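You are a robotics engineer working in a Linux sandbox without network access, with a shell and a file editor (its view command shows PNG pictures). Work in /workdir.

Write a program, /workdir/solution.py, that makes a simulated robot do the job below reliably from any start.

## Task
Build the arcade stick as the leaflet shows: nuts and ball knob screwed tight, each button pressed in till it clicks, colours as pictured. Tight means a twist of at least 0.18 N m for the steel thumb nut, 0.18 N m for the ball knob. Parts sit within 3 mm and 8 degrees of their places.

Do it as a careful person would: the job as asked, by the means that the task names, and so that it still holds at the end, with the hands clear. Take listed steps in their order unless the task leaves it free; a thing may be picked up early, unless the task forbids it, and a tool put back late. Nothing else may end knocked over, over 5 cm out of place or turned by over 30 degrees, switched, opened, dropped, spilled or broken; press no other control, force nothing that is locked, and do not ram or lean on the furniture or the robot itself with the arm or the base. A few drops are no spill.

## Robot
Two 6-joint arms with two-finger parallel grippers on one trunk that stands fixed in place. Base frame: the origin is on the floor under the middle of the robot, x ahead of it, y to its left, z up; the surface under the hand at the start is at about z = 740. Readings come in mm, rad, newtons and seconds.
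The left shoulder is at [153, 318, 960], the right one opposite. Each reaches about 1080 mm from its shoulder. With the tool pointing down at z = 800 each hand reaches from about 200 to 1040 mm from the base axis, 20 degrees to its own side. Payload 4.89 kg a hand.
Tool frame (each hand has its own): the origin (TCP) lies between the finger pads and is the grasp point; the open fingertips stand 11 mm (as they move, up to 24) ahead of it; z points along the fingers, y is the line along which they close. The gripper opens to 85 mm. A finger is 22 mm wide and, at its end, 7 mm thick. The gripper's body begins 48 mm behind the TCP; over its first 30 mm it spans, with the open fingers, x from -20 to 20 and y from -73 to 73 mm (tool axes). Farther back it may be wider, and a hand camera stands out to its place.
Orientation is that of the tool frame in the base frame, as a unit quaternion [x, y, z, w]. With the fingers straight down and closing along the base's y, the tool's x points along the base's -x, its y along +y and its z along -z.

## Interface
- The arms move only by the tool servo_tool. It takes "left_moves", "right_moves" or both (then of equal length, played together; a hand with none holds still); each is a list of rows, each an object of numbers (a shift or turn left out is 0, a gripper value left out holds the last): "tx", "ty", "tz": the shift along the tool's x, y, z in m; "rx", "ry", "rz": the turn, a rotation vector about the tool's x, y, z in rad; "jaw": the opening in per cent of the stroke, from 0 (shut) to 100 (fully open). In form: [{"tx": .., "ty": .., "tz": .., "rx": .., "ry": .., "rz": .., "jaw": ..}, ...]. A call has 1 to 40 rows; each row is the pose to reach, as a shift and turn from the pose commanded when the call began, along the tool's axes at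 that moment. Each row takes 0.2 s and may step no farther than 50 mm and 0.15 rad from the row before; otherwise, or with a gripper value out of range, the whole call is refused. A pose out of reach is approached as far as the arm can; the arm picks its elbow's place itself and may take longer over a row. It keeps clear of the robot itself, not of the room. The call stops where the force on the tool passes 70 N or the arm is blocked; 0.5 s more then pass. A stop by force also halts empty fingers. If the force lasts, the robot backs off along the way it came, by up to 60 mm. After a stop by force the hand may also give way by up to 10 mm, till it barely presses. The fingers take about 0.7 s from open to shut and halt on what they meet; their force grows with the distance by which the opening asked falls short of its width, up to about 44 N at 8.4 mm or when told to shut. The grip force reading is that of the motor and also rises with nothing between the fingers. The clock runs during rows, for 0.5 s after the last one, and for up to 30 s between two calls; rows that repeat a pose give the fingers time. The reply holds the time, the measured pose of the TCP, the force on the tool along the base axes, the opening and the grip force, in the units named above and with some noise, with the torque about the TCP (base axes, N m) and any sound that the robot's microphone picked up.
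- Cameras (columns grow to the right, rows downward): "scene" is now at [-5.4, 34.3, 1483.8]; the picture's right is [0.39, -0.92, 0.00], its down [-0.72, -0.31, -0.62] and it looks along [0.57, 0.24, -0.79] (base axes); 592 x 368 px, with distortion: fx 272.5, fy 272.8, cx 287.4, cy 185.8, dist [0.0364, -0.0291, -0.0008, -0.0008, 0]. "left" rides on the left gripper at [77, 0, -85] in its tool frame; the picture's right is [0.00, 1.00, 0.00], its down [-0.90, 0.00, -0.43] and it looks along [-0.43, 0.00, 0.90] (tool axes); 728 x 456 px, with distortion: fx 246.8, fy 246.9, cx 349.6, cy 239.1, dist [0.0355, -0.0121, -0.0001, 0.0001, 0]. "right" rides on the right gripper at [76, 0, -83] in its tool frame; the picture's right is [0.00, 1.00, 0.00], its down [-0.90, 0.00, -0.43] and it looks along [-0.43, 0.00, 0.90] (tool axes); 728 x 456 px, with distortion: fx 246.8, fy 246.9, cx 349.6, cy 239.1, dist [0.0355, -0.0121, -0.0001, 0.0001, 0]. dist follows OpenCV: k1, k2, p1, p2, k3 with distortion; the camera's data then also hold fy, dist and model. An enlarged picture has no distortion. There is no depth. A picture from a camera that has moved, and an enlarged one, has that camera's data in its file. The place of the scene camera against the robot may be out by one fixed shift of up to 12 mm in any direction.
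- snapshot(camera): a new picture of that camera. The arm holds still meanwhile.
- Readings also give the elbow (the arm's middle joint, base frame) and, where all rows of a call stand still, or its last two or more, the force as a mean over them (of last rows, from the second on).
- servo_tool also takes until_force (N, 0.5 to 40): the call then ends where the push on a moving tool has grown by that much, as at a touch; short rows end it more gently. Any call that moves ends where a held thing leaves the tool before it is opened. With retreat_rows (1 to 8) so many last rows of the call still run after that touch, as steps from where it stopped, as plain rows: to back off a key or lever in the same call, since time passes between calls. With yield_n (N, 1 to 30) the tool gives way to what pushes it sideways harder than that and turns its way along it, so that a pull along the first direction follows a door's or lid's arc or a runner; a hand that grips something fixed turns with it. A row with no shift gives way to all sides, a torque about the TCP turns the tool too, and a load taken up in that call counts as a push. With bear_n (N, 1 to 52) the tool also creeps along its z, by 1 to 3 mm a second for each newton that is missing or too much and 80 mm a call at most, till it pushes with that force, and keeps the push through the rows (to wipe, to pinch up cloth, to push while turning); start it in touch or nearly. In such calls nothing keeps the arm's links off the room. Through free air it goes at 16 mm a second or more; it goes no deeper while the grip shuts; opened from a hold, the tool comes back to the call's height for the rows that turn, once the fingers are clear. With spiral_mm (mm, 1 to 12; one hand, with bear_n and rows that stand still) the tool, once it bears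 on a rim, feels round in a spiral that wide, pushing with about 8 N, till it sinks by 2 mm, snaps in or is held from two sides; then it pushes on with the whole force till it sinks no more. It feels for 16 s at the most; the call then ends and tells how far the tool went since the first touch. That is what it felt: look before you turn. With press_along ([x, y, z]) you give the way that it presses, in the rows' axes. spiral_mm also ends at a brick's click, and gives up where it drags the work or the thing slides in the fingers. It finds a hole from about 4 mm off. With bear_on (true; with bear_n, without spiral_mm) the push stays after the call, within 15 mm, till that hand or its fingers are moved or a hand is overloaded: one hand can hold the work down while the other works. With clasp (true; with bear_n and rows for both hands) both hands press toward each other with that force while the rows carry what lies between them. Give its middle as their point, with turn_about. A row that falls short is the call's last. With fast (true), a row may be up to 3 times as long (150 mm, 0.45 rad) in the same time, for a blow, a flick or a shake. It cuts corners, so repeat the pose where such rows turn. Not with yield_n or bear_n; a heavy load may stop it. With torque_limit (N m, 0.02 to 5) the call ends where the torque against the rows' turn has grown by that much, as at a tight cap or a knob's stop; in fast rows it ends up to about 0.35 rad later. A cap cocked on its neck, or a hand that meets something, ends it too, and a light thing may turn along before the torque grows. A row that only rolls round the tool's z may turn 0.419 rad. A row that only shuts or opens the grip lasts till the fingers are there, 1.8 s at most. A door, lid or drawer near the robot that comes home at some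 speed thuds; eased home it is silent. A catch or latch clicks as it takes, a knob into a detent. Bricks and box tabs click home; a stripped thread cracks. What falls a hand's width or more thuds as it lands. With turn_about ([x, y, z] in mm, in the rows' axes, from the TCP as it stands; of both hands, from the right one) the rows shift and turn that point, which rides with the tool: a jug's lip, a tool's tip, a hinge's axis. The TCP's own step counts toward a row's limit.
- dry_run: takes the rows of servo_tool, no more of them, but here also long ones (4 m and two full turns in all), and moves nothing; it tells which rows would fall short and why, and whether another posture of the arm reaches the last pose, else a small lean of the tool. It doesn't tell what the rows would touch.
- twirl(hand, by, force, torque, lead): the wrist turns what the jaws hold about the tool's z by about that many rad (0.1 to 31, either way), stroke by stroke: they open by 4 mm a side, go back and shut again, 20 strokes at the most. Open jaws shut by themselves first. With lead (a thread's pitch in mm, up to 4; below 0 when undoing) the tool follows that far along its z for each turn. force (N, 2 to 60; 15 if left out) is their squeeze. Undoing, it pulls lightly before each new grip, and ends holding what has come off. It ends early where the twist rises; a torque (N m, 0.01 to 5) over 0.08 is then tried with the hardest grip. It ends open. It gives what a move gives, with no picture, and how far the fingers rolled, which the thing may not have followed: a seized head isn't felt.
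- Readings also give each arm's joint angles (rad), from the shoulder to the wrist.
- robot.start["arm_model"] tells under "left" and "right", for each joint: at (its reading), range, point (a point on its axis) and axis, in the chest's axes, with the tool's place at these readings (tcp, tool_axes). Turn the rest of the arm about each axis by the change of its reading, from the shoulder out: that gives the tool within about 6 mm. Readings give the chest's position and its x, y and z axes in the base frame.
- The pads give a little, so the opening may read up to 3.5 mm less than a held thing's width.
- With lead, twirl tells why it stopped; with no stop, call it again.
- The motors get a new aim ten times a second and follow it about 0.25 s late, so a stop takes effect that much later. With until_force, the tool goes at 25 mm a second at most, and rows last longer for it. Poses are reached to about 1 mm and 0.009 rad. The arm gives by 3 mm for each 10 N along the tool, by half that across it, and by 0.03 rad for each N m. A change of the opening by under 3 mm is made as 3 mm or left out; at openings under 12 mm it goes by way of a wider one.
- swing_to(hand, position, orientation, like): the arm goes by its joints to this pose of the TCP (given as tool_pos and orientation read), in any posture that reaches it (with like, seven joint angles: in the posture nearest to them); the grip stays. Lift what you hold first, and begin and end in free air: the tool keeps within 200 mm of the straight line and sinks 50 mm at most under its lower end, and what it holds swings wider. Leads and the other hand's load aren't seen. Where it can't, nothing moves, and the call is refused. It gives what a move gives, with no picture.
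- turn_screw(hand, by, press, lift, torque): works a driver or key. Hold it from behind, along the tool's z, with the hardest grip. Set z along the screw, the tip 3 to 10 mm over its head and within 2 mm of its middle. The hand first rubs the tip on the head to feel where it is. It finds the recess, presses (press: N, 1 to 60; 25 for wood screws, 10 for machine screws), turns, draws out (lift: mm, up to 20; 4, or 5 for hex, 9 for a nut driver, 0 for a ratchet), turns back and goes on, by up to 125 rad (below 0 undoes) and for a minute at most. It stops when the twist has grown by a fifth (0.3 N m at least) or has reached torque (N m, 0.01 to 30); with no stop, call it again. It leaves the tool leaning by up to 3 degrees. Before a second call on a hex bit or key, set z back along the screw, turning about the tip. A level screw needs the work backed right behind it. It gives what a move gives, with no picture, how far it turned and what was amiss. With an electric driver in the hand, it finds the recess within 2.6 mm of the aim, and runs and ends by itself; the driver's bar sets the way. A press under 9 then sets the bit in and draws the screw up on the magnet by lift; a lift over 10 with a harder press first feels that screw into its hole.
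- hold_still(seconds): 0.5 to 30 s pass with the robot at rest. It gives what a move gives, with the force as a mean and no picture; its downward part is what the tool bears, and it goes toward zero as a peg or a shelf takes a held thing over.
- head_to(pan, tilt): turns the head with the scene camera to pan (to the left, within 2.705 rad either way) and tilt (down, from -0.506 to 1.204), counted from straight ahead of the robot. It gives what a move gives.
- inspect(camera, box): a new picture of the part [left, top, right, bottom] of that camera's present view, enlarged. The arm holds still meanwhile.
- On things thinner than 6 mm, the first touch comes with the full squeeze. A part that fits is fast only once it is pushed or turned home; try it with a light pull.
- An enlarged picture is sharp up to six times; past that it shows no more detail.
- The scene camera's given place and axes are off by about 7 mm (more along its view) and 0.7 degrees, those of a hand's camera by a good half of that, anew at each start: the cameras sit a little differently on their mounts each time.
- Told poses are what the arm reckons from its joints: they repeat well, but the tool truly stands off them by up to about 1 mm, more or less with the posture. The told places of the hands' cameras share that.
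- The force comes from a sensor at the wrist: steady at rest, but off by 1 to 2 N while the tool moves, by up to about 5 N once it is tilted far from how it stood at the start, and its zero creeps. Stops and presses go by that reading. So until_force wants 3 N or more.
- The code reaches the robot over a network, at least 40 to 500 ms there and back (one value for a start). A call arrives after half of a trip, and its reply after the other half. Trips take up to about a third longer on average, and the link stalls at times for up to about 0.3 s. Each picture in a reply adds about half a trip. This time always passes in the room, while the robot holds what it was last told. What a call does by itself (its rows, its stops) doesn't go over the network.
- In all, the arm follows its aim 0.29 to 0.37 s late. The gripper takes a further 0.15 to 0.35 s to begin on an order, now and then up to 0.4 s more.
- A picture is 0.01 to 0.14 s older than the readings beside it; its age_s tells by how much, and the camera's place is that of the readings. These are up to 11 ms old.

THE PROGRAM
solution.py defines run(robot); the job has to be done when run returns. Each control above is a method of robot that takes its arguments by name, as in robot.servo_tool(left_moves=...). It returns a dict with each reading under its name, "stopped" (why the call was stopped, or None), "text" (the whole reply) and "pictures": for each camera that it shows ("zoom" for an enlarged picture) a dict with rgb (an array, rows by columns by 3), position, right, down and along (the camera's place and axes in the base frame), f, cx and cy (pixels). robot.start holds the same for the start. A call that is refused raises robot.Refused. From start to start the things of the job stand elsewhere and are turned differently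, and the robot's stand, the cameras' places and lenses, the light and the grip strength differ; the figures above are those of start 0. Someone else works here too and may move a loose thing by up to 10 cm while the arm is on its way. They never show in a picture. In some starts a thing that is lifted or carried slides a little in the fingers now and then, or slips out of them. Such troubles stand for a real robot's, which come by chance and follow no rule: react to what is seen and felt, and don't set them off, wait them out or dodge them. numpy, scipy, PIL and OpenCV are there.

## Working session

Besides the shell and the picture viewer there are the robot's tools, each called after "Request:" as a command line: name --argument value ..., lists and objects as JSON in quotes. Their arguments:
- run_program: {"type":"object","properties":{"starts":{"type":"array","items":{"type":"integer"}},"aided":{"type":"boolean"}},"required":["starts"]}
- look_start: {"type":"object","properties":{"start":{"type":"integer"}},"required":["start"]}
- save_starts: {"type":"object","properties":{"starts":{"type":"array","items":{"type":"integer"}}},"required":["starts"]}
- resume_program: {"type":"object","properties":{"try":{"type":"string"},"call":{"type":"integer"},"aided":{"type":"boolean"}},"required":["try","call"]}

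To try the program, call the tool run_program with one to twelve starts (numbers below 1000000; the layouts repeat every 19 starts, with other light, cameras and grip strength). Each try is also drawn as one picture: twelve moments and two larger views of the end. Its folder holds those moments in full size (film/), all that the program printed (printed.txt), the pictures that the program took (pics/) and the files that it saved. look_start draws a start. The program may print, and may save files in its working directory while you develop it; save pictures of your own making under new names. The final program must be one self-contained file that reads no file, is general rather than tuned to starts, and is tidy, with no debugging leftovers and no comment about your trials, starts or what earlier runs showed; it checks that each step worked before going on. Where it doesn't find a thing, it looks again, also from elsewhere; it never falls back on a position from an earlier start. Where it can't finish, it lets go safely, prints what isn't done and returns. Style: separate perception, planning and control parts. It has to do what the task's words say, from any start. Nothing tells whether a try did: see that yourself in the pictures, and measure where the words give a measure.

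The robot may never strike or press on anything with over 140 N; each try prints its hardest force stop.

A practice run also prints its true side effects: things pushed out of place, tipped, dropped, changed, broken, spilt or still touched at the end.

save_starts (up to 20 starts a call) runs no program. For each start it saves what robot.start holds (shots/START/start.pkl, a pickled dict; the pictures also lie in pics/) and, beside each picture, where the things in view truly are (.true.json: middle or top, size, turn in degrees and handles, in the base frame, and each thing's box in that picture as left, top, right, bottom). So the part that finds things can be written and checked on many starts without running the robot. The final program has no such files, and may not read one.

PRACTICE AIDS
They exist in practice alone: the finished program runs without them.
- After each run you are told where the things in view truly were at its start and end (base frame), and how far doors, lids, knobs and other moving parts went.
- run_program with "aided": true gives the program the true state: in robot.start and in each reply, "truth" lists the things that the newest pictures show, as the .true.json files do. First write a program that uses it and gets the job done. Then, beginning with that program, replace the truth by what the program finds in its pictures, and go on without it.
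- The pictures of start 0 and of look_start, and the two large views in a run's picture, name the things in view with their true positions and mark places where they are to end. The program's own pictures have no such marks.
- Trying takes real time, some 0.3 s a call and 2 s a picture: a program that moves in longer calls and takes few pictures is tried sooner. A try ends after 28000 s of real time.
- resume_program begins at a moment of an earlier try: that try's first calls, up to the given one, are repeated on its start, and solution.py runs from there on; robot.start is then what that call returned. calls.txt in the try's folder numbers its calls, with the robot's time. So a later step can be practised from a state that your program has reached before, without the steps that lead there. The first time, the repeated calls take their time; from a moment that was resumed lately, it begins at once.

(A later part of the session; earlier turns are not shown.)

Request:
run_program --starts '[2,4,5,13,15,16,18,22,36,19,25,27]' --aided true

```text
start 2: the program ran to its end; ended at 1459 s after 536 calls; force stops 0; side effects: none; picture: runs/014_start2/film.png
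truly, at the start (base frame, mm): arcade stick case middle [611.0, 394.0, 785.0], turned -90.0 degrees; lever unit middle [753.0, 716.0, 788.0], turned 4.0 degrees; shaft sleeve middle [633.0, 804.0, 755.0], turned 82.0 degrees; dust washer middle [621.0, 669.0, 765.0], turned -90.0 degrees; steel thumb nut middle [480.0, 533.0, 752.0], turned -57.0 degrees; steel thumb nut middle [583.0, 773.0, 759.0], turned -99.0 degrees; ball knob middle [498.0, 729.0, 768.0], turned 37.0 degrees; blue arcade button middle [594.0, 69.0, 766.0], turned 165.0 degrees; red arcade button middle [451.0, 319.0, 754.0], turned -10.0 degrees; yellow arcade button middle [740.0, -40.0, 754.0], turned 6.0 degrees; green arcade button middle [519.0, 104.0, 766.0], turned -119.0 degrees; green arcade button middle [731.0, 516.0, 766.0], turned -159.0 degrees; yellow arcade button middle [468.0, 121.0, 754.0], turned -17.0 degrees; red arcade button middle [528.0, 213.0, 766.0], turned -88.0 degrees; blue arcade button middle [474.0, -17.0, 754.0], turned 129.0 degrees; small white button middle [586.0, 180.0, 766.0], turned -95.0 degrees
truly, at the end (base frame, mm): arcade stick case middle [612.0, 394.0, 785.0], turned -90.0 degrees; lever unit middle [607.0, 486.0, 810.0], turned 90.0 degrees; shaft sleeve middle [607.0, 486.0, 821.0], turned -159.0 degrees; dust washer middle [607.0, 486.0, 807.0], turned -75.0 degrees; steel thumb nut middle [653.0, 486.0, 813.0], turned -53.0 degrees; steel thumb nut middle [561.0, 486.0, 813.0], turned -122.0 degrees; ball knob middle [607.0, 486.0, 852.0], turned -37.0 degrees; blue arcade button middle [616.0, 398.0, 797.0], turned -164.0 degrees; red arcade button middle [582.0, 320.0, 797.0], turned 97.0 degrees; yellow arcade button middle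 [582.0, 361.0, 797.0], turned 34.0 degrees; green arcade button middle [622.0, 275.0, 797.0], turned -100.0 degrees; green arcade button middle [570.0, 402.0, 797.0], turned -23.0 degrees; yellow arcade button middle [628.0, 316.0, 797.0], turned 76.0 degrees; red arcade button middle [628.0, 357.0, 797.0], turned -72.0 degrees; blue arcade button middle [576.0, 279.0, 797.0], turned 127.0 degrees; small white button middle [678.0, 316.0, 797.0], turned -79.0 degrees
[1459 s c536 p105] PRINT The arcade stick is built.
[1459 s c536 p105] PRINT end 17

start 4: the program ran to its end; ended at 1370 s after 505 calls; force stops 0; side effects: none; picture: runs/014_start4/film.png
truly, at the start (base frame, mm): arcade stick case middle [561.0, 494.0, 785.0], turned -90.0 degrees; lever unit middle [631.0, 699.0, 788.0], turned -90.0 degrees; shaft sleeve middle [397.0, 737.0, 755.0], turned -7.0 degrees; dust washer middle [571.0, 769.0, 765.0], turned -90.0 degrees; steel thumb nut middle [493.0, 787.0, 759.0], turned 103.0 degrees; steel thumb nut middle [411.0, 516.0, 747.0], turned -128.0 degrees; ball knob middle [688.0, 568.0, 768.0], turned 66.0 degrees; blue arcade button middle [714.0, 142.0, 766.0], turned 5.0 degrees; red arcade button middle [418.0, 453.0, 754.0], turned -87.0 degrees; yellow arcade button middle [444.0, 325.0, 766.0], turned -169.0 degrees; green arcade button middle [733.0, 210.0, 766.0], turned 140.0 degrees; green arcade button middle [425.0, 251.0, 754.0], turned -62.0 degrees; yellow arcade button middle [602.0, 270.0, 766.0], turned -45.0 degrees; red arcade button middle [492.0, 243.0, 766.0], turned -168.0 degrees; blue arcade button middle [421.0, 86.0, 754.0], turned 84.0 degrees; small white button middle [472.0, 153.0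, 766.0], turned 116.0 degrees
truly, at the end (base frame, mm): arcade stick case middle [561.0, 494.0, 785.0], turned -90.0 degrees; lever unit middle [556.0, 586.0, 810.0], turned -90.0 degrees; shaft sleeve middle [556.0, 586.0, 821.0], turned 10.0 degrees; dust washer middle [556.0, 586.0, 807.0], turned -75.0 degrees; steel thumb nut middle [602.0, 587.0, 813.0], turned 146.0 degrees; steel thumb nut middle [510.0, 586.0, 813.0], turned -30.0 degrees; ball knob middle [556.0, 586.0, 852.0], turned -34.0 degrees; blue arcade button middle [565.0, 498.0, 797.0], turned 51.0 degrees; red arcade button middle [578.0, 458.0, 797.0], turned -117.0 degrees; yellow arcade button middle [532.0, 461.0, 797.0], turned -72.0 degrees; green arcade button middle [572.0, 375.0, 797.0], turned 154.0 degrees; green arcade button middle [519.0, 502.0, 797.0], turned -77.0 degrees; yellow arcade button middle [578.0, 417.0, 797.0], turned -46.0 degrees; red arcade button middle [532.0, 420.0, 797.0], turned 176.0 degrees; blue arcade button middle [526.0, 379.0, 797.0], turned 99.0 degrees; small white button middle [628.0, 458.0, 797.0], turned -167.0 degrees
[1369 s c505 p91] PRINT The arcade stick is built.
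[1369 s c505 p91] PRINT end 17

start 5: the program ran to its end; ended at 1477 s after 490 calls; force stops 0; side effects: none; picture: runs/014_start5/film.png
truly, at the start (base frame, mm): arcade stick case middle [459.0, 297.0, 782.0], turned -97.0 degrees; lever unit middle [631.0, 499.0, 788.0], turned -90.0 degrees; shaft sleeve middle [656.0, 725.0, 755.0], turned -55.0 degrees; dust washer middle [571.0, 569.0, 765.0], turned -90.0 degrees; steel thumb nut middle [541.0, 708.0, 747.0], turned 112.0 degrees; steel thumb nut middle [670.0, 576.0, 759.0], turned 59.0 degrees; ball knob middle [715.0, 714.0, 756.0], turned -129.0 degrees; blue arcade button middle [396.0, -87.0, 754.0], turned 94.0 degrees; red arcade button middle [474.0, 22.0, 766.0], turned 147.0 degrees; yellow arcade button middle [648.0, 37.0, 766.0], turned -153.0 degrees; green arcade button middle [457.0, 99.0, 766.0], turned -111.0 degrees; green arcade button middle [717.0, 47.0, 766.0], turned 121.0 degrees; yellow arcade button middle [643.0, -22.0, 766.0], turned -87.0 degrees; red arcade button middle [634.0, 102.0, 766.0], turned -23.0 degrees; blue arcade button middle [589.0, -142.0, 754.0], turned -14.0 degrees; small white button middle [558.0, 24.0, 766.0], turned -93.0 degrees
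truly, at the end (base frame, mm): arcade stick case middle [459.0, 297.0, 782.0], turned -97.0 degrees; lever unit middle [463.0, 389.0, 807.0], turned -97.0 degrees; shaft sleeve middle [462.0, 389.0, 818.0], turned 19.0 degrees; dust washer middle [462.0, 389.0, 805.0], turned -75.0 degrees; steel thumb nut middle [508.0, 384.0, 814.0], turned -133.0 degrees; steel thumb nut middle [417.0, 394.0, 808.0], turned 160.0 degrees; ball knob middle [460.0, 389.0, 849.0], turned 11.0 degrees; blue arcade button middle [462.0, 301.0, 794.0], turned 142.0 degrees; red arcade button middle [420.0, 227.0, 791.0], turned 180.0 degrees; yellow arcade button middle [465.0, 218.0, 794.0], turned -153.0 degrees; green arcade button middle [454.0, 178.0, 793.0], turned -95.0 degrees; green arcade button middle [417.0, 310.0, 791.0], turned 75.0 degrees; yellow arcade button middle [424.0, 268.0, 792.0], turned 34.0 degrees; red arcade button middle [469.0, 258.0, 794.0], turned -9.0 degrees; blue arcade button middle [409.0, 187.0, 791.0], turned -27.0 degrees; small white button middle [514.0, 212.0, 797.0], turned -78.0 degrees
[1476 s c490 p90] PRINT The arcade stick is built.
[1476 s c490 p90] PRINT end 17

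start 13: the program ran to its end; ended at 1322 s after 517 calls; force stops 0; side effects: none; picture: runs/014_start13/film.png
truly, at the start (base frame, mm): arcade stick case middle [711.0, 344.0, 785.0], turned -90.0 degrees; lever unit middle [617.0, 646.0, 788.0], turned 179.0 degrees; shaft sleeve middle [815.0, 683.0, 767.0], turned -71.0 degrees; dust washer middle [721.0, 619.0, 765.0], turned -90.0 degrees; steel thumb nut middle [813.0, 640.0, 759.0], turned 114.0 degrees; steel thumb nut middle [752.0, 754.0, 752.0], turned 34.0 degrees; ball knob middle [864.0, 585.0, 768.0], turned -92.0 degrees; blue arcade button middle [815.0, -2.0, 766.0], turned -174.0 degrees; red arcade button middle [568.0, 304.0, 754.0], turned -103.0 degrees; yellow arcade button middle [836.0, 285.0, 766.0], turned 83.0 degrees; green arcade button middle [597.0, -97.0, 754.0], turned -170.0 degrees; green arcade button middle [600.0, 27.0, 766.0], turned -180.0 degrees; yellow arcade button middle [843.0, 403.0, 766.0], turned -147.0 degrees; red arcade button middle [876.0, 33.0, 766.0], turned 92.0 degrees; blue arcade button middle [687.0, -88.0, 754.0], turned -47.0 degrees; small white button middle [847.0, 95.0, 766.0], turned 154.0 degrees
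truly, at the end (base frame, mm): arcade stick case middle [712.0, 344.0, 785.0], turned -90.0 degrees; lever unit middle [706.0, 436.0, 810.0], turned -90.0 degrees; shaft sleeve middle [706.0, 436.0, 821.0], turned 92.0 degrees; dust washer middle [706.0, 436.0, 807.0], turned -75.0 degrees; steel thumb nut middle [660.0, 436.0, 813.0], turned 94.0 degrees; steel thumb nut middle [752.0, 436.0, 813.0], turned -32.0 degrees; ball knob middle [706.0, 436.0, 852.0], turned -153.0 degrees; blue arcade button middle [676.0, 229.0, 797.0], turned -168.0 degrees; red arcade button middle [728.0, 307.0, 797.0], turned -133.0 degrees; yellow arcade button middle [682.0, 311.0, 797.0], turned -172.0 degrees; green arcade button middle [722.0, 225.0, 797.0], turned -140.0 degrees; green arcade button middle [670.0, 352.0, 797.0], turned 134.0 degrees; yellow arcade button middle [728.0, 266.0, 797.0], turned -174.0 degrees; red arcade button middle [682.0, 270.0, 797.0], turned 106.0 degrees; blue arcade button middle [716.0, 348.0, 797.0], turned -15.0 degrees; small white button middle [778.0, 266.0, 797.0], turned 168.0 degrees
[979 s c313 p61] PRINT blue button: the fingers did not close on it as they should
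[1322 s c517 p93] PRINT The arcade stick is built.
[1322 s c517 p93] PRINT end 17

start 15: the program ran to its end; ended at 1363 s after 544 calls; force stops 0; side effects: none; picture: runs/014_start15/film.png
truly, at the start (base frame, mm): arcade stick case middle [542.0, 405.0, 779.0], turned 176.0 degrees; lever unit middle [563.0, 590.0, 782.0], turned -126.0 degrees; shaft sleeve middle [843.0, 689.0, 767.0], turned 93.0 degrees; dust washer middle [721.0, 569.0, 765.0], turned -90.0 degrees; steel thumb nut middle [842.0, 350.0, 759.0], turned -97.0 degrees; steel thumb nut middle [719.0, 394.0, 759.0], turned -63.0 degrees; ball knob middle [721.0, 711.0, 756.0], turned 169.0 degrees; blue arcade button middle [687.0, 186.0, 766.0], turned 20.0 degrees; red arcade button middle [692.0, 80.0, 766.0], turned -88.0 degrees; yellow arcade button middle [874.0, -136.0, 754.0], turned -86.0 degrees; green arcade button middle [649.0, -155.0, 754.0], turned -35.0 degrees; green arcade button middle [827.0, 120.0, 766.0], turned -35.0 degrees; yellow arcade button middle [576.0, -45.0, 754.0], turned -14.0 degrees; red arcade button middle [555.0, 64.0, 754.0], turned 164.0 degrees; blue arcade button middle [566.0, 128.0, 759.0], turned -141.0 degrees; small white button middle [541.0, 220.0, 754.0], turned -151.0 degrees
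truly, at the end (base frame, mm): arcade stick case middle [541.0, 405.0, 779.0], turned 176.0 degrees; lever unit middle [632.0, 404.0, 809.0], turned 176.0 degrees; shaft sleeve middle [631.0, 405.0, 819.0], turned 94.0 degrees; dust washer middle [632.0, 405.0, 806.0], turned -60.0 degrees; steel thumb nut middle [629.0, 358.0, 812.0], turned -160.0 degrees; steel thumb nut middle [635.0, 450.0, 812.0], turned -66.0 degrees; ball knob middle [630.0, 405.0, 850.0], turned 61.0 degrees; blue arcade button middle [545.0, 401.0, 791.0], turned 49.0 degrees; red arcade button middle [469.0, 441.0, 787.0], turned 35.0 degrees; yellow arcade button middle [510.0, 438.0, 789.0], turned 18.0 degrees; green arcade button middle [552.0, 447.0, 791.0], turned -64.0 degrees; green arcade button middle [422.0, 404.0, 785.0], turned 8.0 degrees; yellow arcade button middle [462.0, 395.0, 787.0], turned -26.0 degrees; red arcade button middle [503.0, 392.0, 789.0], turned 180.0 degrees; blue arcade button middle [429.0, 450.0, 785.0], turned -3.0 degrees; small white button middle [499.0, 342.0, 789.0], turned 45.0 degrees
[1362 s c544 p99] PRINT The arcade stick is built.
[1362 s c544 p99] PRINT end 17

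start 16: the program ran to its end; ended at 1460 s after 535 calls; force stops 0; side effects: none; picture: runs/014_start16/film.png
truly, at the start (base frame, mm): arcade stick case middle [653.0, 338.0, 781.0], turned 167.0 degrees; lever unit middle [746.0, 735.0, 776.0], turned 3.0 degrees; shaft sleeve middle [822.0, 713.0, 755.0], turned -65.0 degrees; dust washer middle [771.0, 569.0, 765.0], turned -90.0 degrees; steel thumb nut middle [703.0, 616.0, 759.0], turned -125.0 degrees; steel thumb nut middle [648.0, 506.0, 759.0], turned -129.0 degrees; ball knob middle [876.0, 627.0, 768.0], turned -25.0 degrees; blue arcade button middle [696.0, 175.0, 766.0], turned 28.0 degrees; red arcade button middle [973.0, -11.0, 754.0], turned -77.0 degrees; yellow arcade button middle [837.0, -130.0, 754.0], turned -5.0 degrees; green arcade button middle [624.0, -41.0, 754.0], turned 35.0 degrees; green arcade button middle [858.0, 28.0, 766.0], turned 33.0 degrees; yellow arcade button middle [897.0, 290.0, 766.0], turned -177.0 degrees; red arcade button middle [807.0, 90.0, 766.0], turned 155.0 degrees; blue arcade button middle [877.0, -72.0, 766.0], turned 111.0 degrees; small white button middle [693.0, -25.0, 766.0], turned -60.0 degrees
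truly, at the end (base frame, mm): arcade stick case middle [653.0, 338.0, 781.0], turned 167.0 degrees; lever unit middle [743.0, 322.0, 810.0], turned -13.0 degrees; shaft sleeve middle [743.0, 322.0, 820.0], turned 12.0 degrees; dust washer middle [743.0, 322.0, 807.0], turned -135.0 degrees; steel thumb nut middle [732.0, 277.0, 813.0], turned 154.0 degrees; steel thumb nut middle [753.0, 366.0, 814.0], turned -88.0 degrees; ball knob middle [741.0, 322.0, 851.0], turned 39.0 degrees; blue arcade button middle [656.0, 333.0, 793.0], turned 42.0 degrees; red arcade button middle [588.0, 384.0, 791.0], turned 70.0 degrees; yellow arcade button middle [628.0, 375.0, 792.0], turned -54.0 degrees; green arcade button middle [670.0, 377.0, 794.0], turned 13.0 degrees; green arcade button middle [535.0, 356.0, 789.0], turned 65.0 degrees; yellow arcade button middle [573.0, 341.0, 790.0], turned 138.0 degrees; red arcade button middle [613.0, 331.0, 792.0], turned 167.0 degrees; blue arcade button middle [549.0, 400.0, 789.0], turned -100.0 degrees; small white button middle [562.0, 292.0, 790.0], turned -46.0 degrees
[1459 s c535 p98] PRINT The arcade stick is built.
[1459 s c535 p98] PRINT end 17

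start 18: the program ran to its end; ended at 1460 s after 536 calls; force stops 0; side effects: none; picture: runs/014_start18/film.png
truly, at the start (base frame, mm): arcade stick case middle [589.0, 505.0, 782.0], turned -177.0 degrees; lever unit middle [731.0, 699.0, 788.0], turned -90.0 degrees; shaft sleeve middle [778.0, 826.0, 767.0], turned -19.0 degrees; dust washer middle [671.0, 769.0, 765.0], turned -90.0 degrees; steel thumb nut middle [528.0, 731.0, 747.0], turned 18.0 degrees; steel thumb nut middle [662.0, 838.0, 759.0], turned -30.0 degrees; ball knob middle [509.0, 635.0, 756.0], turned 119.0 degrees; blue arcade button middle [549.0, 123.0, 766.0], turned 8.0 degrees; red arcade button middle [686.0, 61.0, 754.0], turned -103.0 degrees; yellow arcade button middle [571.0, 305.0, 766.0], turned -47.0 degrees; green arcade button middle [610.0, 49.0, 754.0], turned -4.0 degrees; green arcade button middle [791.0, 59.0, 754.0], turned -89.0 degrees; yellow arcade button middle [701.0, 251.0, 766.0], turned -176.0 degrees; red arcade button middle [509.0, 136.0, 754.0], turned -111.0 degrees; blue arcade button middle [728.0, 177.0, 766.0], turned 15.0 degrees; small white button middle [524.0, 239.0, 754.0], turned -138.0 degrees
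truly, at the end (base frame, mm): arcade stick case middle [589.0, 506.0, 782.0], turned -177.0 degrees; lever unit middle [680.0, 515.0, 809.0], turned 3.0 degrees; dust washer middle [680.0, 515.0, 807.0], turned -91.0 degrees; steel thumb nut middle [682.0, 469.0, 813.0], turned 147.0 degrees; steel thumb nut middle [678.0, 561.0, 813.0], turned -5.0 degrees; ball knob middle [679.0, 515.0, 851.0], turned -5.0 degrees; blue arcade button middle [593.0, 502.0, 794.0], turned 52.0 degrees; red arcade button middle [553.0, 488.0, 793.0], turned -57.0 degrees; yellow arcade button middle [512.0, 486.0, 792.0], turned -47.0 degrees; green arcade button middle [470.0, 490.0, 791.0], turned -19.0 degrees; green arcade button middle [595.0, 548.0, 794.0], turned -103.0 degrees; yellow arcade button middle [554.0, 534.0, 793.0], turned 169.0 degrees; red arcade button middle [513.0, 532.0, 792.0], turned 25.0 degrees; blue arcade button middle [472.0, 536.0, 791.0], turned 17.0 degrees; small white button middle [473.0, 434.0, 791.0], turned -108.0 degrees; small white button middle [514.0, 436.0, 792.0], turned -180.0 degrees
[126 s c57 p22] PRINT thumb nut: the fingers met something on their way to it
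[134 s c62 p24] PRINT thumb nut: it is not as it was seen
[703 s c199 p48] PRINT ball knob: the fingers met something on their way to it
[738 s c215 p53] PRINT ball knob: the fingers met something on their way to it
[1459 s c536 p104] PRINT The arcade stick is built.
[1459 s c536 p104] PRINT end 17

start 22: the program ran to its end; ended at 1295 s after 490 calls; force stops 0; side effects: none; picture: runs/014_start22/film.png
truly, at the start (base frame, mm): arcade stick case middle [571.0, 387.0, 782.0], turned 9.0 degrees; lever unit middle [745.0, 657.0, 788.0], turned -156.0 degrees; shaft sleeve middle [527.0, 603.0, 755.0], turned -116.0 degrees; dust washer middle [671.0, 669.0, 765.0], turned -90.0 degrees; steel thumb nut middle [745.0, 822.0, 747.0], turned 113.0 degrees; steel thumb nut middle [525.0, 702.0, 747.0], turned -145.0 degrees; ball knob middle [618.0, 543.0, 768.0], turned -99.0 degrees; blue arcade button middle [711.0, 97.0, 766.0], turned -104.0 degrees; red arcade button middle [593.0, 65.0, 766.0], turned 173.0 degrees; yellow arcade button middle [869.0, 108.0, 754.0], turned 55.0 degrees; green arcade button middle [660.0, -37.0, 754.0], turned 155.0 degrees; green arcade button middle [776.0, 161.0, 766.0], turned 106.0 degrees; yellow arcade button middle [526.0, 219.0, 754.0], turned -108.0 degrees; red arcade button middle [816.0, -56.0, 754.0], turned -19.0 degrees; blue arcade button middle [776.0, 57.0, 766.0], turned 24.0 degrees; small white button middle [794.0, 489.0, 766.0], turned 84.0 degrees
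truly, at the end (base frame, mm): arcade stick case middle [571.0, 387.0, 782.0], turned 9.0 degrees; lever unit middle [480.0, 368.0, 804.0], turned 9.0 degrees; shaft sleeve middle [479.0, 368.0, 815.0], turned -16.0 degrees; dust washer middle [480.0, 369.0, 802.0], turned -137.0 degrees; steel thumb nut middle [473.0, 414.0, 807.0], turned 15.0 degrees; steel thumb nut middle [487.0, 323.0, 808.0], turned 166.0 degrees; ball knob middle [479.0, 368.0, 846.0], turned -88.0 degrees; blue arcade button middle [689.0, 369.0, 797.0], turned 47.0 degrees; red arcade button middle [604.0, 409.0, 794.0], turned -160.0 degrees; yellow arcade button middle [607.0, 362.0, 795.0], turned 87.0 degrees; green arcade button middle [569.0, 344.0, 793.0], turned 96.0 degrees; green arcade button middle [686.0, 415.0, 797.0], turned 114.0 degrees; yellow arcade button middle [645.0, 415.0, 796.0], turned -123.0 degrees; red arcade button middle [648.0, 369.0, 796.0], turned -1.0 degrees; blue arcade button middle [566.0, 391.0, 793.0], turned 54.0 degrees; small white button middle [597.0, 458.0, 794.0], turned -170.0 degrees
[1295 s c490 p92] PRINT The arcade stick is built.
[1295 s c490 p92] PRINT end 17

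start 36: the program ran to its end; ended at 1403 s after 520 calls; force stops 0; side effects: none; picture: runs/014_start36/film.png
truly, at the start (base frame, mm): arcade stick case middle [524.0, 411.0, 781.0], turned -99.0 degrees; lever unit middle [788.0, 825.0, 776.0], turned -9.0 degrees; dust washer middle [671.0, 669.0, 765.0], turned -90.0 degrees; steel thumb nut middle [823.0, 737.0, 759.0], turned 37.0 degrees; steel thumb nut middle [724.0, 527.0, 759.0], turned -177.0 degrees; ball knob middle [588.0, 843.0, 756.0], turned 172.0 degrees; blue arcade button middle [492.0, 81.0, 754.0], turned 73.0 degrees; red arcade button middle [755.0, 465.0, 766.0], turned -20.0 degrees; yellow arcade button middle [707.0, 177.0, 766.0], turned -111.0 degrees; green arcade button middle [685.0, 288.0, 766.0], turned -137.0 degrees; green arcade button middle [523.0, -5.0, 754.0], turned 126.0 degrees; yellow arcade button middle [638.0, 152.0, 766.0], turned -111.0 degrees; red arcade button middle [865.0, 39.0, 754.0], turned -38.0 degrees; blue arcade button middle [800.0, -21.0, 754.0], turned -116.0 degrees; small white button middle [567.0, 52.0, 766.0], turned 166.0 degrees; small white button middle [642.0, -33.0, 754.0], turned 7.0 degrees
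truly, at the end (base frame, mm): arcade stick case middle [523.0, 411.0, 780.0], turned -99.0 degrees; lever unit middle [531.0, 503.0, 806.0], turned 81.0 degrees; shaft sleeve middle [530.0, 503.0, 816.0], turned -123.0 degrees; dust washer middle [531.0, 502.0, 803.0], turned -119.0 degrees; steel thumb nut middle [576.0, 496.0, 813.0], turned 94.0 degrees; steel thumb nut middle [485.0, 510.0, 805.0], turned 143.0 degrees; ball knob middle [527.0, 503.0, 847.0], turned -51.0 degrees; blue arcade button middle [527.0, 415.0, 792.0], turned 119.0 degrees; red arcade button middle [532.0, 372.0, 793.0], turned -33.0 degrees; yellow arcade button middle [488.0, 384.0, 789.0], turned -81.0 degrees; green arcade button middle [513.0, 292.0, 792.0], turned -135.0 degrees; green arcade button middle [482.0, 426.0, 789.0], turned -159.0 degrees; yellow arcade button middle [526.0, 332.0, 793.0], turned -113.0 degrees; red arcade button middle [481.0, 343.0, 789.0], turned 22.0 degrees; blue arcade button middle [469.0, 304.0, 788.0], turned -177.0 degrees; small white button middle [575.0, 324.0, 797.0], turned -179.0 degrees
[1403 s c520 p95] PRINT The arcade stick is built.
[1403 s c520 p95] PRINT end 17

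start 19: the program ran to its end; ended at 1461 s after 593 calls; force stops 0; side effects: none; picture: runs/014_start19/film.png
truly, at the start (base frame, mm): arcade stick case middle [464.0, 452.0, 780.0], turned 12.0 degrees; lever unit middle [450.0, 671.0, 776.0], turned 89.0 degrees; dust washer middle [607.0, 669.0, 765.0], turned -90.0 degrees; steel thumb nut middle [692.0, 789.0, 759.0], turned -143.0 degrees; steel thumb nut middle [519.0, 619.0, 759.0], turned 94.0 degrees; ball knob middle [730.0, 534.0, 768.0], turned 36.0 degrees; blue arcade button middle [646.0, 35.0, 766.0], turned 79.0 degrees; red arcade button middle [615.0, -30.0, 754.0], turned -8.0 degrees; yellow arcade button middle [633.0, 186.0, 766.0], turned 159.0 degrees; green arcade button middle [568.0, 195.0, 766.0], turned 117.0 degrees; green arcade button middle [519.0, -42.0, 754.0], turned -141.0 degrees; yellow arcade button middle [714.0, 115.0, 766.0], turned -11.0 degrees; red arcade button middle [707.0, 50.0, 766.0], turned 140.0 degrees; blue arcade button middle [458.0, 58.0, 756.0], turned -54.0 degrees; small white button middle [484.0, 196.0, 766.0], turned -96.0 degrees; small white button middle [769.0, 65.0, 766.0], turned 144.0 degrees
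truly, at the end (base frame, mm): arcade stick case middle [464.0, 453.0, 780.0], turned 12.0 degrees; lever unit middle [373.0, 429.0, 801.0], turned 12.0 degrees; shaft sleeve middle [373.0, 429.0, 811.0], turned -177.0 degrees; dust washer middle [373.0, 429.0, 798.0], turned -120.0 degrees; steel thumb nut middle [383.0, 384.0, 805.0], turned 135.0 degrees; steel thumb nut middle [364.0, 474.0, 804.0], turned 113.0 degrees; ball knob middle [371.0, 429.0, 842.0], turned 48.0 degrees; blue arcade button middle [458.0, 456.0, 792.0], turned 129.0 degrees; red arcade button middle [542.0, 439.0, 796.0], turned 144.0 degrees; yellow arcade button middle [536.0, 484.0, 796.0], turned 173.0 degrees; green arcade button middle [577.0, 487.0, 798.0], turned 146.0 degrees; green arcade button middle [464.0, 410.0, 792.0], turned 173.0 degrees; yellow arcade button middle [502.0, 430.0, 794.0], turned -26.0 degrees; red arcade button middle [496.0, 476.0, 794.0], turned -178.0 degrees; blue arcade button middle [583.0, 441.0, 798.0], turned 54.0 degrees; small white button middle [486.0, 525.0, 793.0], turned 53.0 degrees
[116 s c66 p25] PRINT thumb nut: the fingers did not close on it as they should
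[369 s c118 p32] PRINT thumb nut: stopped in row 2 (left hand): the held thing left the tool; the commanded pose is now the measured one
[1461 s c593 p110] PRINT The arcade stick is built.
[1461 s c593 p110] PRINT end 17

start 25: the program ran to its end; ended at 1426 s after 534 calls; force stops 0; side effects: none; picture: runs/014_start25/film.png
truly, at the start (base frame, mm): arcade stick case middle [579.0, 401.0, 780.0], turned 163.0 degrees; lever unit middle [823.0, 394.0, 788.0], turned 9.0 degrees; shaft sleeve middle [665.0, 585.0, 767.0], turned -79.0 degrees; dust washer middle [721.0, 669.0, 765.0], turned -90.0 degrees; steel thumb nut middle [835.0, 723.0, 759.0], turned -114.0 degrees; steel thumb nut middle [656.0, 623.0, 759.0], turned -82.0 degrees; ball knob middle [716.0, 827.0, 756.0], turned -24.0 degrees; blue arcade button middle [851.0, 80.0, 766.0], turned 28.0 degrees; red arcade button middle [662.0, 63.0, 766.0], turned 77.0 degrees; yellow arcade button middle [567.0, 164.0, 756.0], turned -98.0 degrees; green arcade button middle [823.0, 201.0, 766.0], turned -101.0 degrees; green arcade button middle [629.0, 159.0, 766.0], turned -67.0 degrees; yellow arcade button middle [789.0, -44.0, 754.0], turned -14.0 degrees; red arcade button middle [678.0, -4.0, 766.0], turned 92.0 degrees; blue arcade button middle [751.0, 75.0, 766.0], turned 97.0 degrees; small white button middle [575.0, 40.0, 753.0], turned 78.0 degrees
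truly, at the end (base frame, mm): arcade stick case middle [579.0, 401.0, 780.0], turned 164.0 degrees; lever unit middle [668.0, 380.0, 810.0], turned -16.0 degrees; shaft sleeve middle [667.0, 380.0, 821.0], turned -108.0 degrees; dust washer middle [667.0, 380.0, 807.0], turned -74.0 degrees; steel thumb nut middle [654.0, 336.0, 813.0], turned -174.0 degrees; steel thumb nut middle [680.0, 424.0, 814.0], turned -42.0 degrees; ball knob middle [666.0, 380.0, 851.0], turned -108.0 degrees; blue arcade button middle [478.0, 468.0, 787.0], turned 59.0 degrees; red arcade button middle [538.0, 396.0, 790.0], turned 179.0 degrees; yellow arcade button middle [555.0, 439.0, 791.0], turned -104.0 degrees; green arcade button middle [598.0, 439.0, 793.0], turned -176.0 degrees; green arcade button middle [462.0, 425.0, 786.0], turned -37.0 degrees; yellow arcade button middle [499.0, 408.0, 788.0], turned -102.0 degrees; red arcade button middle [516.0, 451.0, 789.0], turned -117.0 degrees; blue arcade button middle [581.0, 396.0, 792.0], turned 126.0 degrees; small white button middle [446.0, 372.0, 785.0], turned 138.0 degrees
[1425 s c534 p96] PRINT The arcade stick is built.
[1425 s c534 p96] PRINT end 17

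start 27: the program ran to its end; ended at 1674 s after 676 calls; force stops 0; side effects: none; picture: runs/014_start27/film.png
truly, at the start (base frame, mm): arcade stick case middle [761.0, 344.0, 785.0], turned -90.0 degrees; lever unit middle [930.0, 603.0, 788.0], turned -95.0 degrees; shaft sleeve middle [889.0, 761.0, 755.0], turned 75.0 degrees; dust washer middle [771.0, 619.0, 765.0], turned -90.0 degrees; steel thumb nut middle [873.0, 728.0, 759.0], turned -117.0 degrees; steel thumb nut middle [898.0, 419.0, 759.0], turned 125.0 degrees; ball knob middle [777.0, 805.0, 756.0], turned -74.0 degrees; blue arcade button middle [617.0, 91.0, 754.0], turned -119.0 degrees; red arcade button middle [910.0, 45.0, 766.0], turned 151.0 degrees; yellow arcade button middle [671.0, 122.0, 766.0], turned -176.0 degrees; green arcade button middle [867.0, -37.0, 766.0], turned -80.0 degrees; green arcade button middle [613.0, 331.0, 756.0], turned -88.0 degrees; yellow arcade button middle [748.0, -79.0, 754.0], turned -61.0 degrees; red arcade button middle [698.0, 170.0, 766.0], turned -91.0 degrees; blue arcade button middle [616.0, 261.0, 759.0], turned -112.0 degrees; small white button middle [781.0, 179.0, 766.0], turned 175.0 degrees
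truly, at the end (base frame, mm): arcade stick case middle [761.0, 344.0, 785.0], turned -90.0 degrees; lever unit middle [756.0, 436.0, 810.0], turned 90.0 degrees; shaft sleeve middle [756.0, 436.0, 821.0], turned -104.0 degrees; dust washer middle [756.0, 436.0, 807.0], turned -165.0 degrees; steel thumb nut middle [802.0, 436.0, 813.0], turned -1.0 degrees; steel thumb nut middle [710.0, 436.0, 813.0], turned -154.0 degrees; ball knob middle [756.0, 436.0, 852.0], turned -153.0 degrees; blue arcade button middle [765.0, 348.0, 797.0], turned -102.0 degrees; red arcade button middle [731.0, 270.0, 797.0], turned -89.0 degrees; yellow arcade button middle [777.0, 266.0, 797.0], turned -159.0 degrees; green arcade button middle [772.0, 225.0, 797.0], turned 70.0 degrees; green arcade button middle [719.0, 352.0, 797.0], turned 52.0 degrees; yellow arcade button middle [731.0, 311.0, 797.0], turned -32.0 degrees; red arcade button middle [777.0, 307.0, 797.0], turned -76.0 degrees; blue arcade button middle [726.0, 229.0, 797.0], turned 107.0 degrees; small white button middle [827.0, 307.0, 797.0], turned 53.0 degrees
[624 s c177 p50] PRINT shaft sleeve: the shaft sleeve lies where the fingers cannot take it
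[1673 s c676 p149] PRINT The arcade stick is built.
[1673 s c676 p149] PRINT end 17
```

```bash
cd /workdir && grep -n "sleeve" runs/014_start27/log.txt | cut -c1-260 | head -60; ls runs/014_start27
```

```text
6:[89 s c41 p19] examine (<shaft sleeve [946.2 615.7 759.6] t89 s0.63 tr0.00> [-0.  0.  1.])  -> (. (<lever unit [929.6 603.8 781.8] t0 s0.77 tr0.78> <thumb nut [873.4 728.8 759.4] t0 s0.64 tr0.66>))  cpu 1.2
68:[555 s c140 p32] ===== 3 shaft sleeve
69:[557 s c142 p33] examine (<shaft sleeve [888.1 760.4 754.6] t0 s0.80 tr0.00> [-0.  0.  1.])  -> (. (<ball knob [777.9 807.3 757.3] t143 s0.92 tr0.94> <something [889.5 760.8 756. ] t0 s0.00 tr0.00>))  
76:[579 s c154 p39] survey_panel (shaft sleeve [0.2 0.3 0.9])  -> None lever0 thumb0 shaft1 dust 1 ball 1 white3 blue 2 red b2 yello2 green2 somet1 
78:[624 s c177 p50] examine (<shaft sleeve [810.7 480.7 811.4] t94 s0.55 tr0.00> [0.2 0.3 0.9])  -> (. (<shaft sleeve [800.8 460.5 810.5] t91 s0.63 tr0.58>))  
79:[624 s c177 p50] locate (shaft sleeve)  -> (<shaft sleeve [800.8 460.5 810.5] t91 s0.63 tr0.58> .)  cpu 21.0
80:[624 s c177 p50] pick ([875.7 503.7 934.5] <shaft sleeve [800.8 460.5 810.5] t91 s0.63 tr0.58> <place shaft sleeve -92.00 -5.00>) RAISED Trouble('the shaft sleeve lies where the fingers cannot take it')
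81:[624 s c177 p50] PRINT shaft sleeve: the shaft sleeve lies where the fingers cannot take it
83:[624 s c177 p50] take_stock (<place shaft sleeve -92.00 -5.00> None)  -> None  
84:[628 s c179 p51] examine (<shaft sleeve [800.8 460.5 810.5] t91 s0.63 tr0.00> [ 0.2 -0.3  0.9])  -> (. ())  
85:[631 s c181 p52] examine (<shaft sleeve [888.4 761.  754.6] t0 s0.79 tr0.00> [-0.  0.  1.])  -> (. (<ball knob [777.8 807.3 757.3] t143 s0.93 tr0.95> <shaft sleeve [888.7 761.8 754.6] t0 s0.70 tr0.71>))  
86:[631 s c181 p52] locate (shaft sleeve)  -> (<shaft sleeve [888.7 761.8 754.6] t0 s0.70 tr0.71> .)  cpu 1.0
87:[631 s c181 p52] pick ([890.4 715.  887.3] <shaft sleeve [888.7 761.8 754.6] t0 s0.70 tr0.71> <place shaft sleeve -92.00 -5.00>)  -> <grip w14.7 o31 lean0 c0.1 putNone>  
88:[635 s c183 p53] second_look (<shaft sleeve [888.7 761.8 754.6] t0 s0.70 tr0.71> .)  -> <shaft sleeve [889.  762.  754.7] t0 s0.82 tr0.71>  
89:[635 s c183 p53] pick ([889.3 760.3 828.5] <shaft sleeve [889.  762.  754.7] t0 s0.82 tr0.71> <place shaft sleeve -92.00 -5.00>)  -> <grip w14.7 o31 lean0 c0.0 putNone>  
92:[644 s c187 p53] take (<shaft sleeve [889.  762.  754.7] t0 s0.82 tr0.71> <grip w14.7 o31 lean0 c0.0 putNone>)  -> None  
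93:[653 s c190 p54] fit_in_fingers (<shaft sleeve [-0.5  0.  23.3] t180 s0.00 tr0.00> .)  -> <shaft sleeve [-0.2  0.  23.4] t179 s0.76 tr0.00>  
97:[666 s c197 p55] set_in (<place shaft sleeve -92.00 -5.00>)  -> <place shaft sleeve -91.44 -4.81>  
98:[666 s c198 p56] sits (<place shaft sleeve -91.44 -4.81> [760.3 344.4 800.7] .)  -> True sup 0.63 0.57 0.40 
99:[666 s c198 p56] sees_in_place (<place shaft sleeve -91.44 -4.81>)  -> True  
319:[1342 s c492 p107] examine (<shaft sleeve [ 533.1 -259.6  748. ] t87 s0.72 tr0.00> [-0.  0.  1.])  -> (. (<shaft sleeve [ 481.9 -237.3  748.2] t85 s0.52 tr0.48>))  cpu 1.9
320:[1345 s c494 p108] examine (<shaft sleeve [ 481.9 -237.3  748.2] t85 s0.52 tr0.00> [-0.  0.  1.])  -> (. ())  cpu 1.1
321:[1351 s c496 p109] examine (<shaft sleeve [800.8 460.5 810.5] t91 s0.63 tr0.00> [ 0.2 -0.3  0.9])  -> (. ())  
323:[1361 s c501 p111] examine (<shaft sleeve [ 481.9 -237.3  748.2] t85 s0.52 tr0.00> [ 0.2 -0.3  0.9])  -> (. (<thumb nut [ 473.8 -258.5  752.2] t87 s0.63 tr0.59> <shaft sleeve [ 450.1 -251.1  747.7] t92 s0.46 tr0.43>))  cpu 2.6
324:[1366 s c503 p112] examine (<shaft sleeve [ 533.1 -259.6  748. ] t87 s0.72 tr0.00> [ 0.2 -0.3  0.9])  -> (. (<shaft sleeve [ 493.2 -240.9  747.5] t88 s0.54 tr0.50>))  cpu 2.0
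325:[1369 s c505 p113] examine (<shaft sleeve [ 450.1 -251.1  747.7] t92 s0.46 tr0.00> [ 0.2 -0.3  0.9])  -> (. (<shaft sleeve [ 451.8 -266.7  754.7] t0 s0.51 tr0.51>))  cpu 2.5
326:[1373 s c507 p114] examine (<shaft sleeve [ 451.8 -266.7  754.7] t0 s0.51 tr0.00> [ 0.2 -0.3  0.9])  -> (. ())  cpu 1.9
327:[1376 s c509 p115] examine (<thumb nut [ 473.8 -258.5  752.2] t87 s0.63 tr0.00> [ 0.2 -0.3  0.9])  -> (. (<shaft sleeve [ 457.4 -254.2  747.9] t85 s0.49 tr0.45> <shaft sleeve [ 522.7 -255.8  747.5] t87 s0.47 tr0.44> <shaft sleeve [ 482.5 -238.3  747.3] t89
calls.txt
film
film.png
log.txt
pics
printed.txt
rec.pkl
solution.py
```

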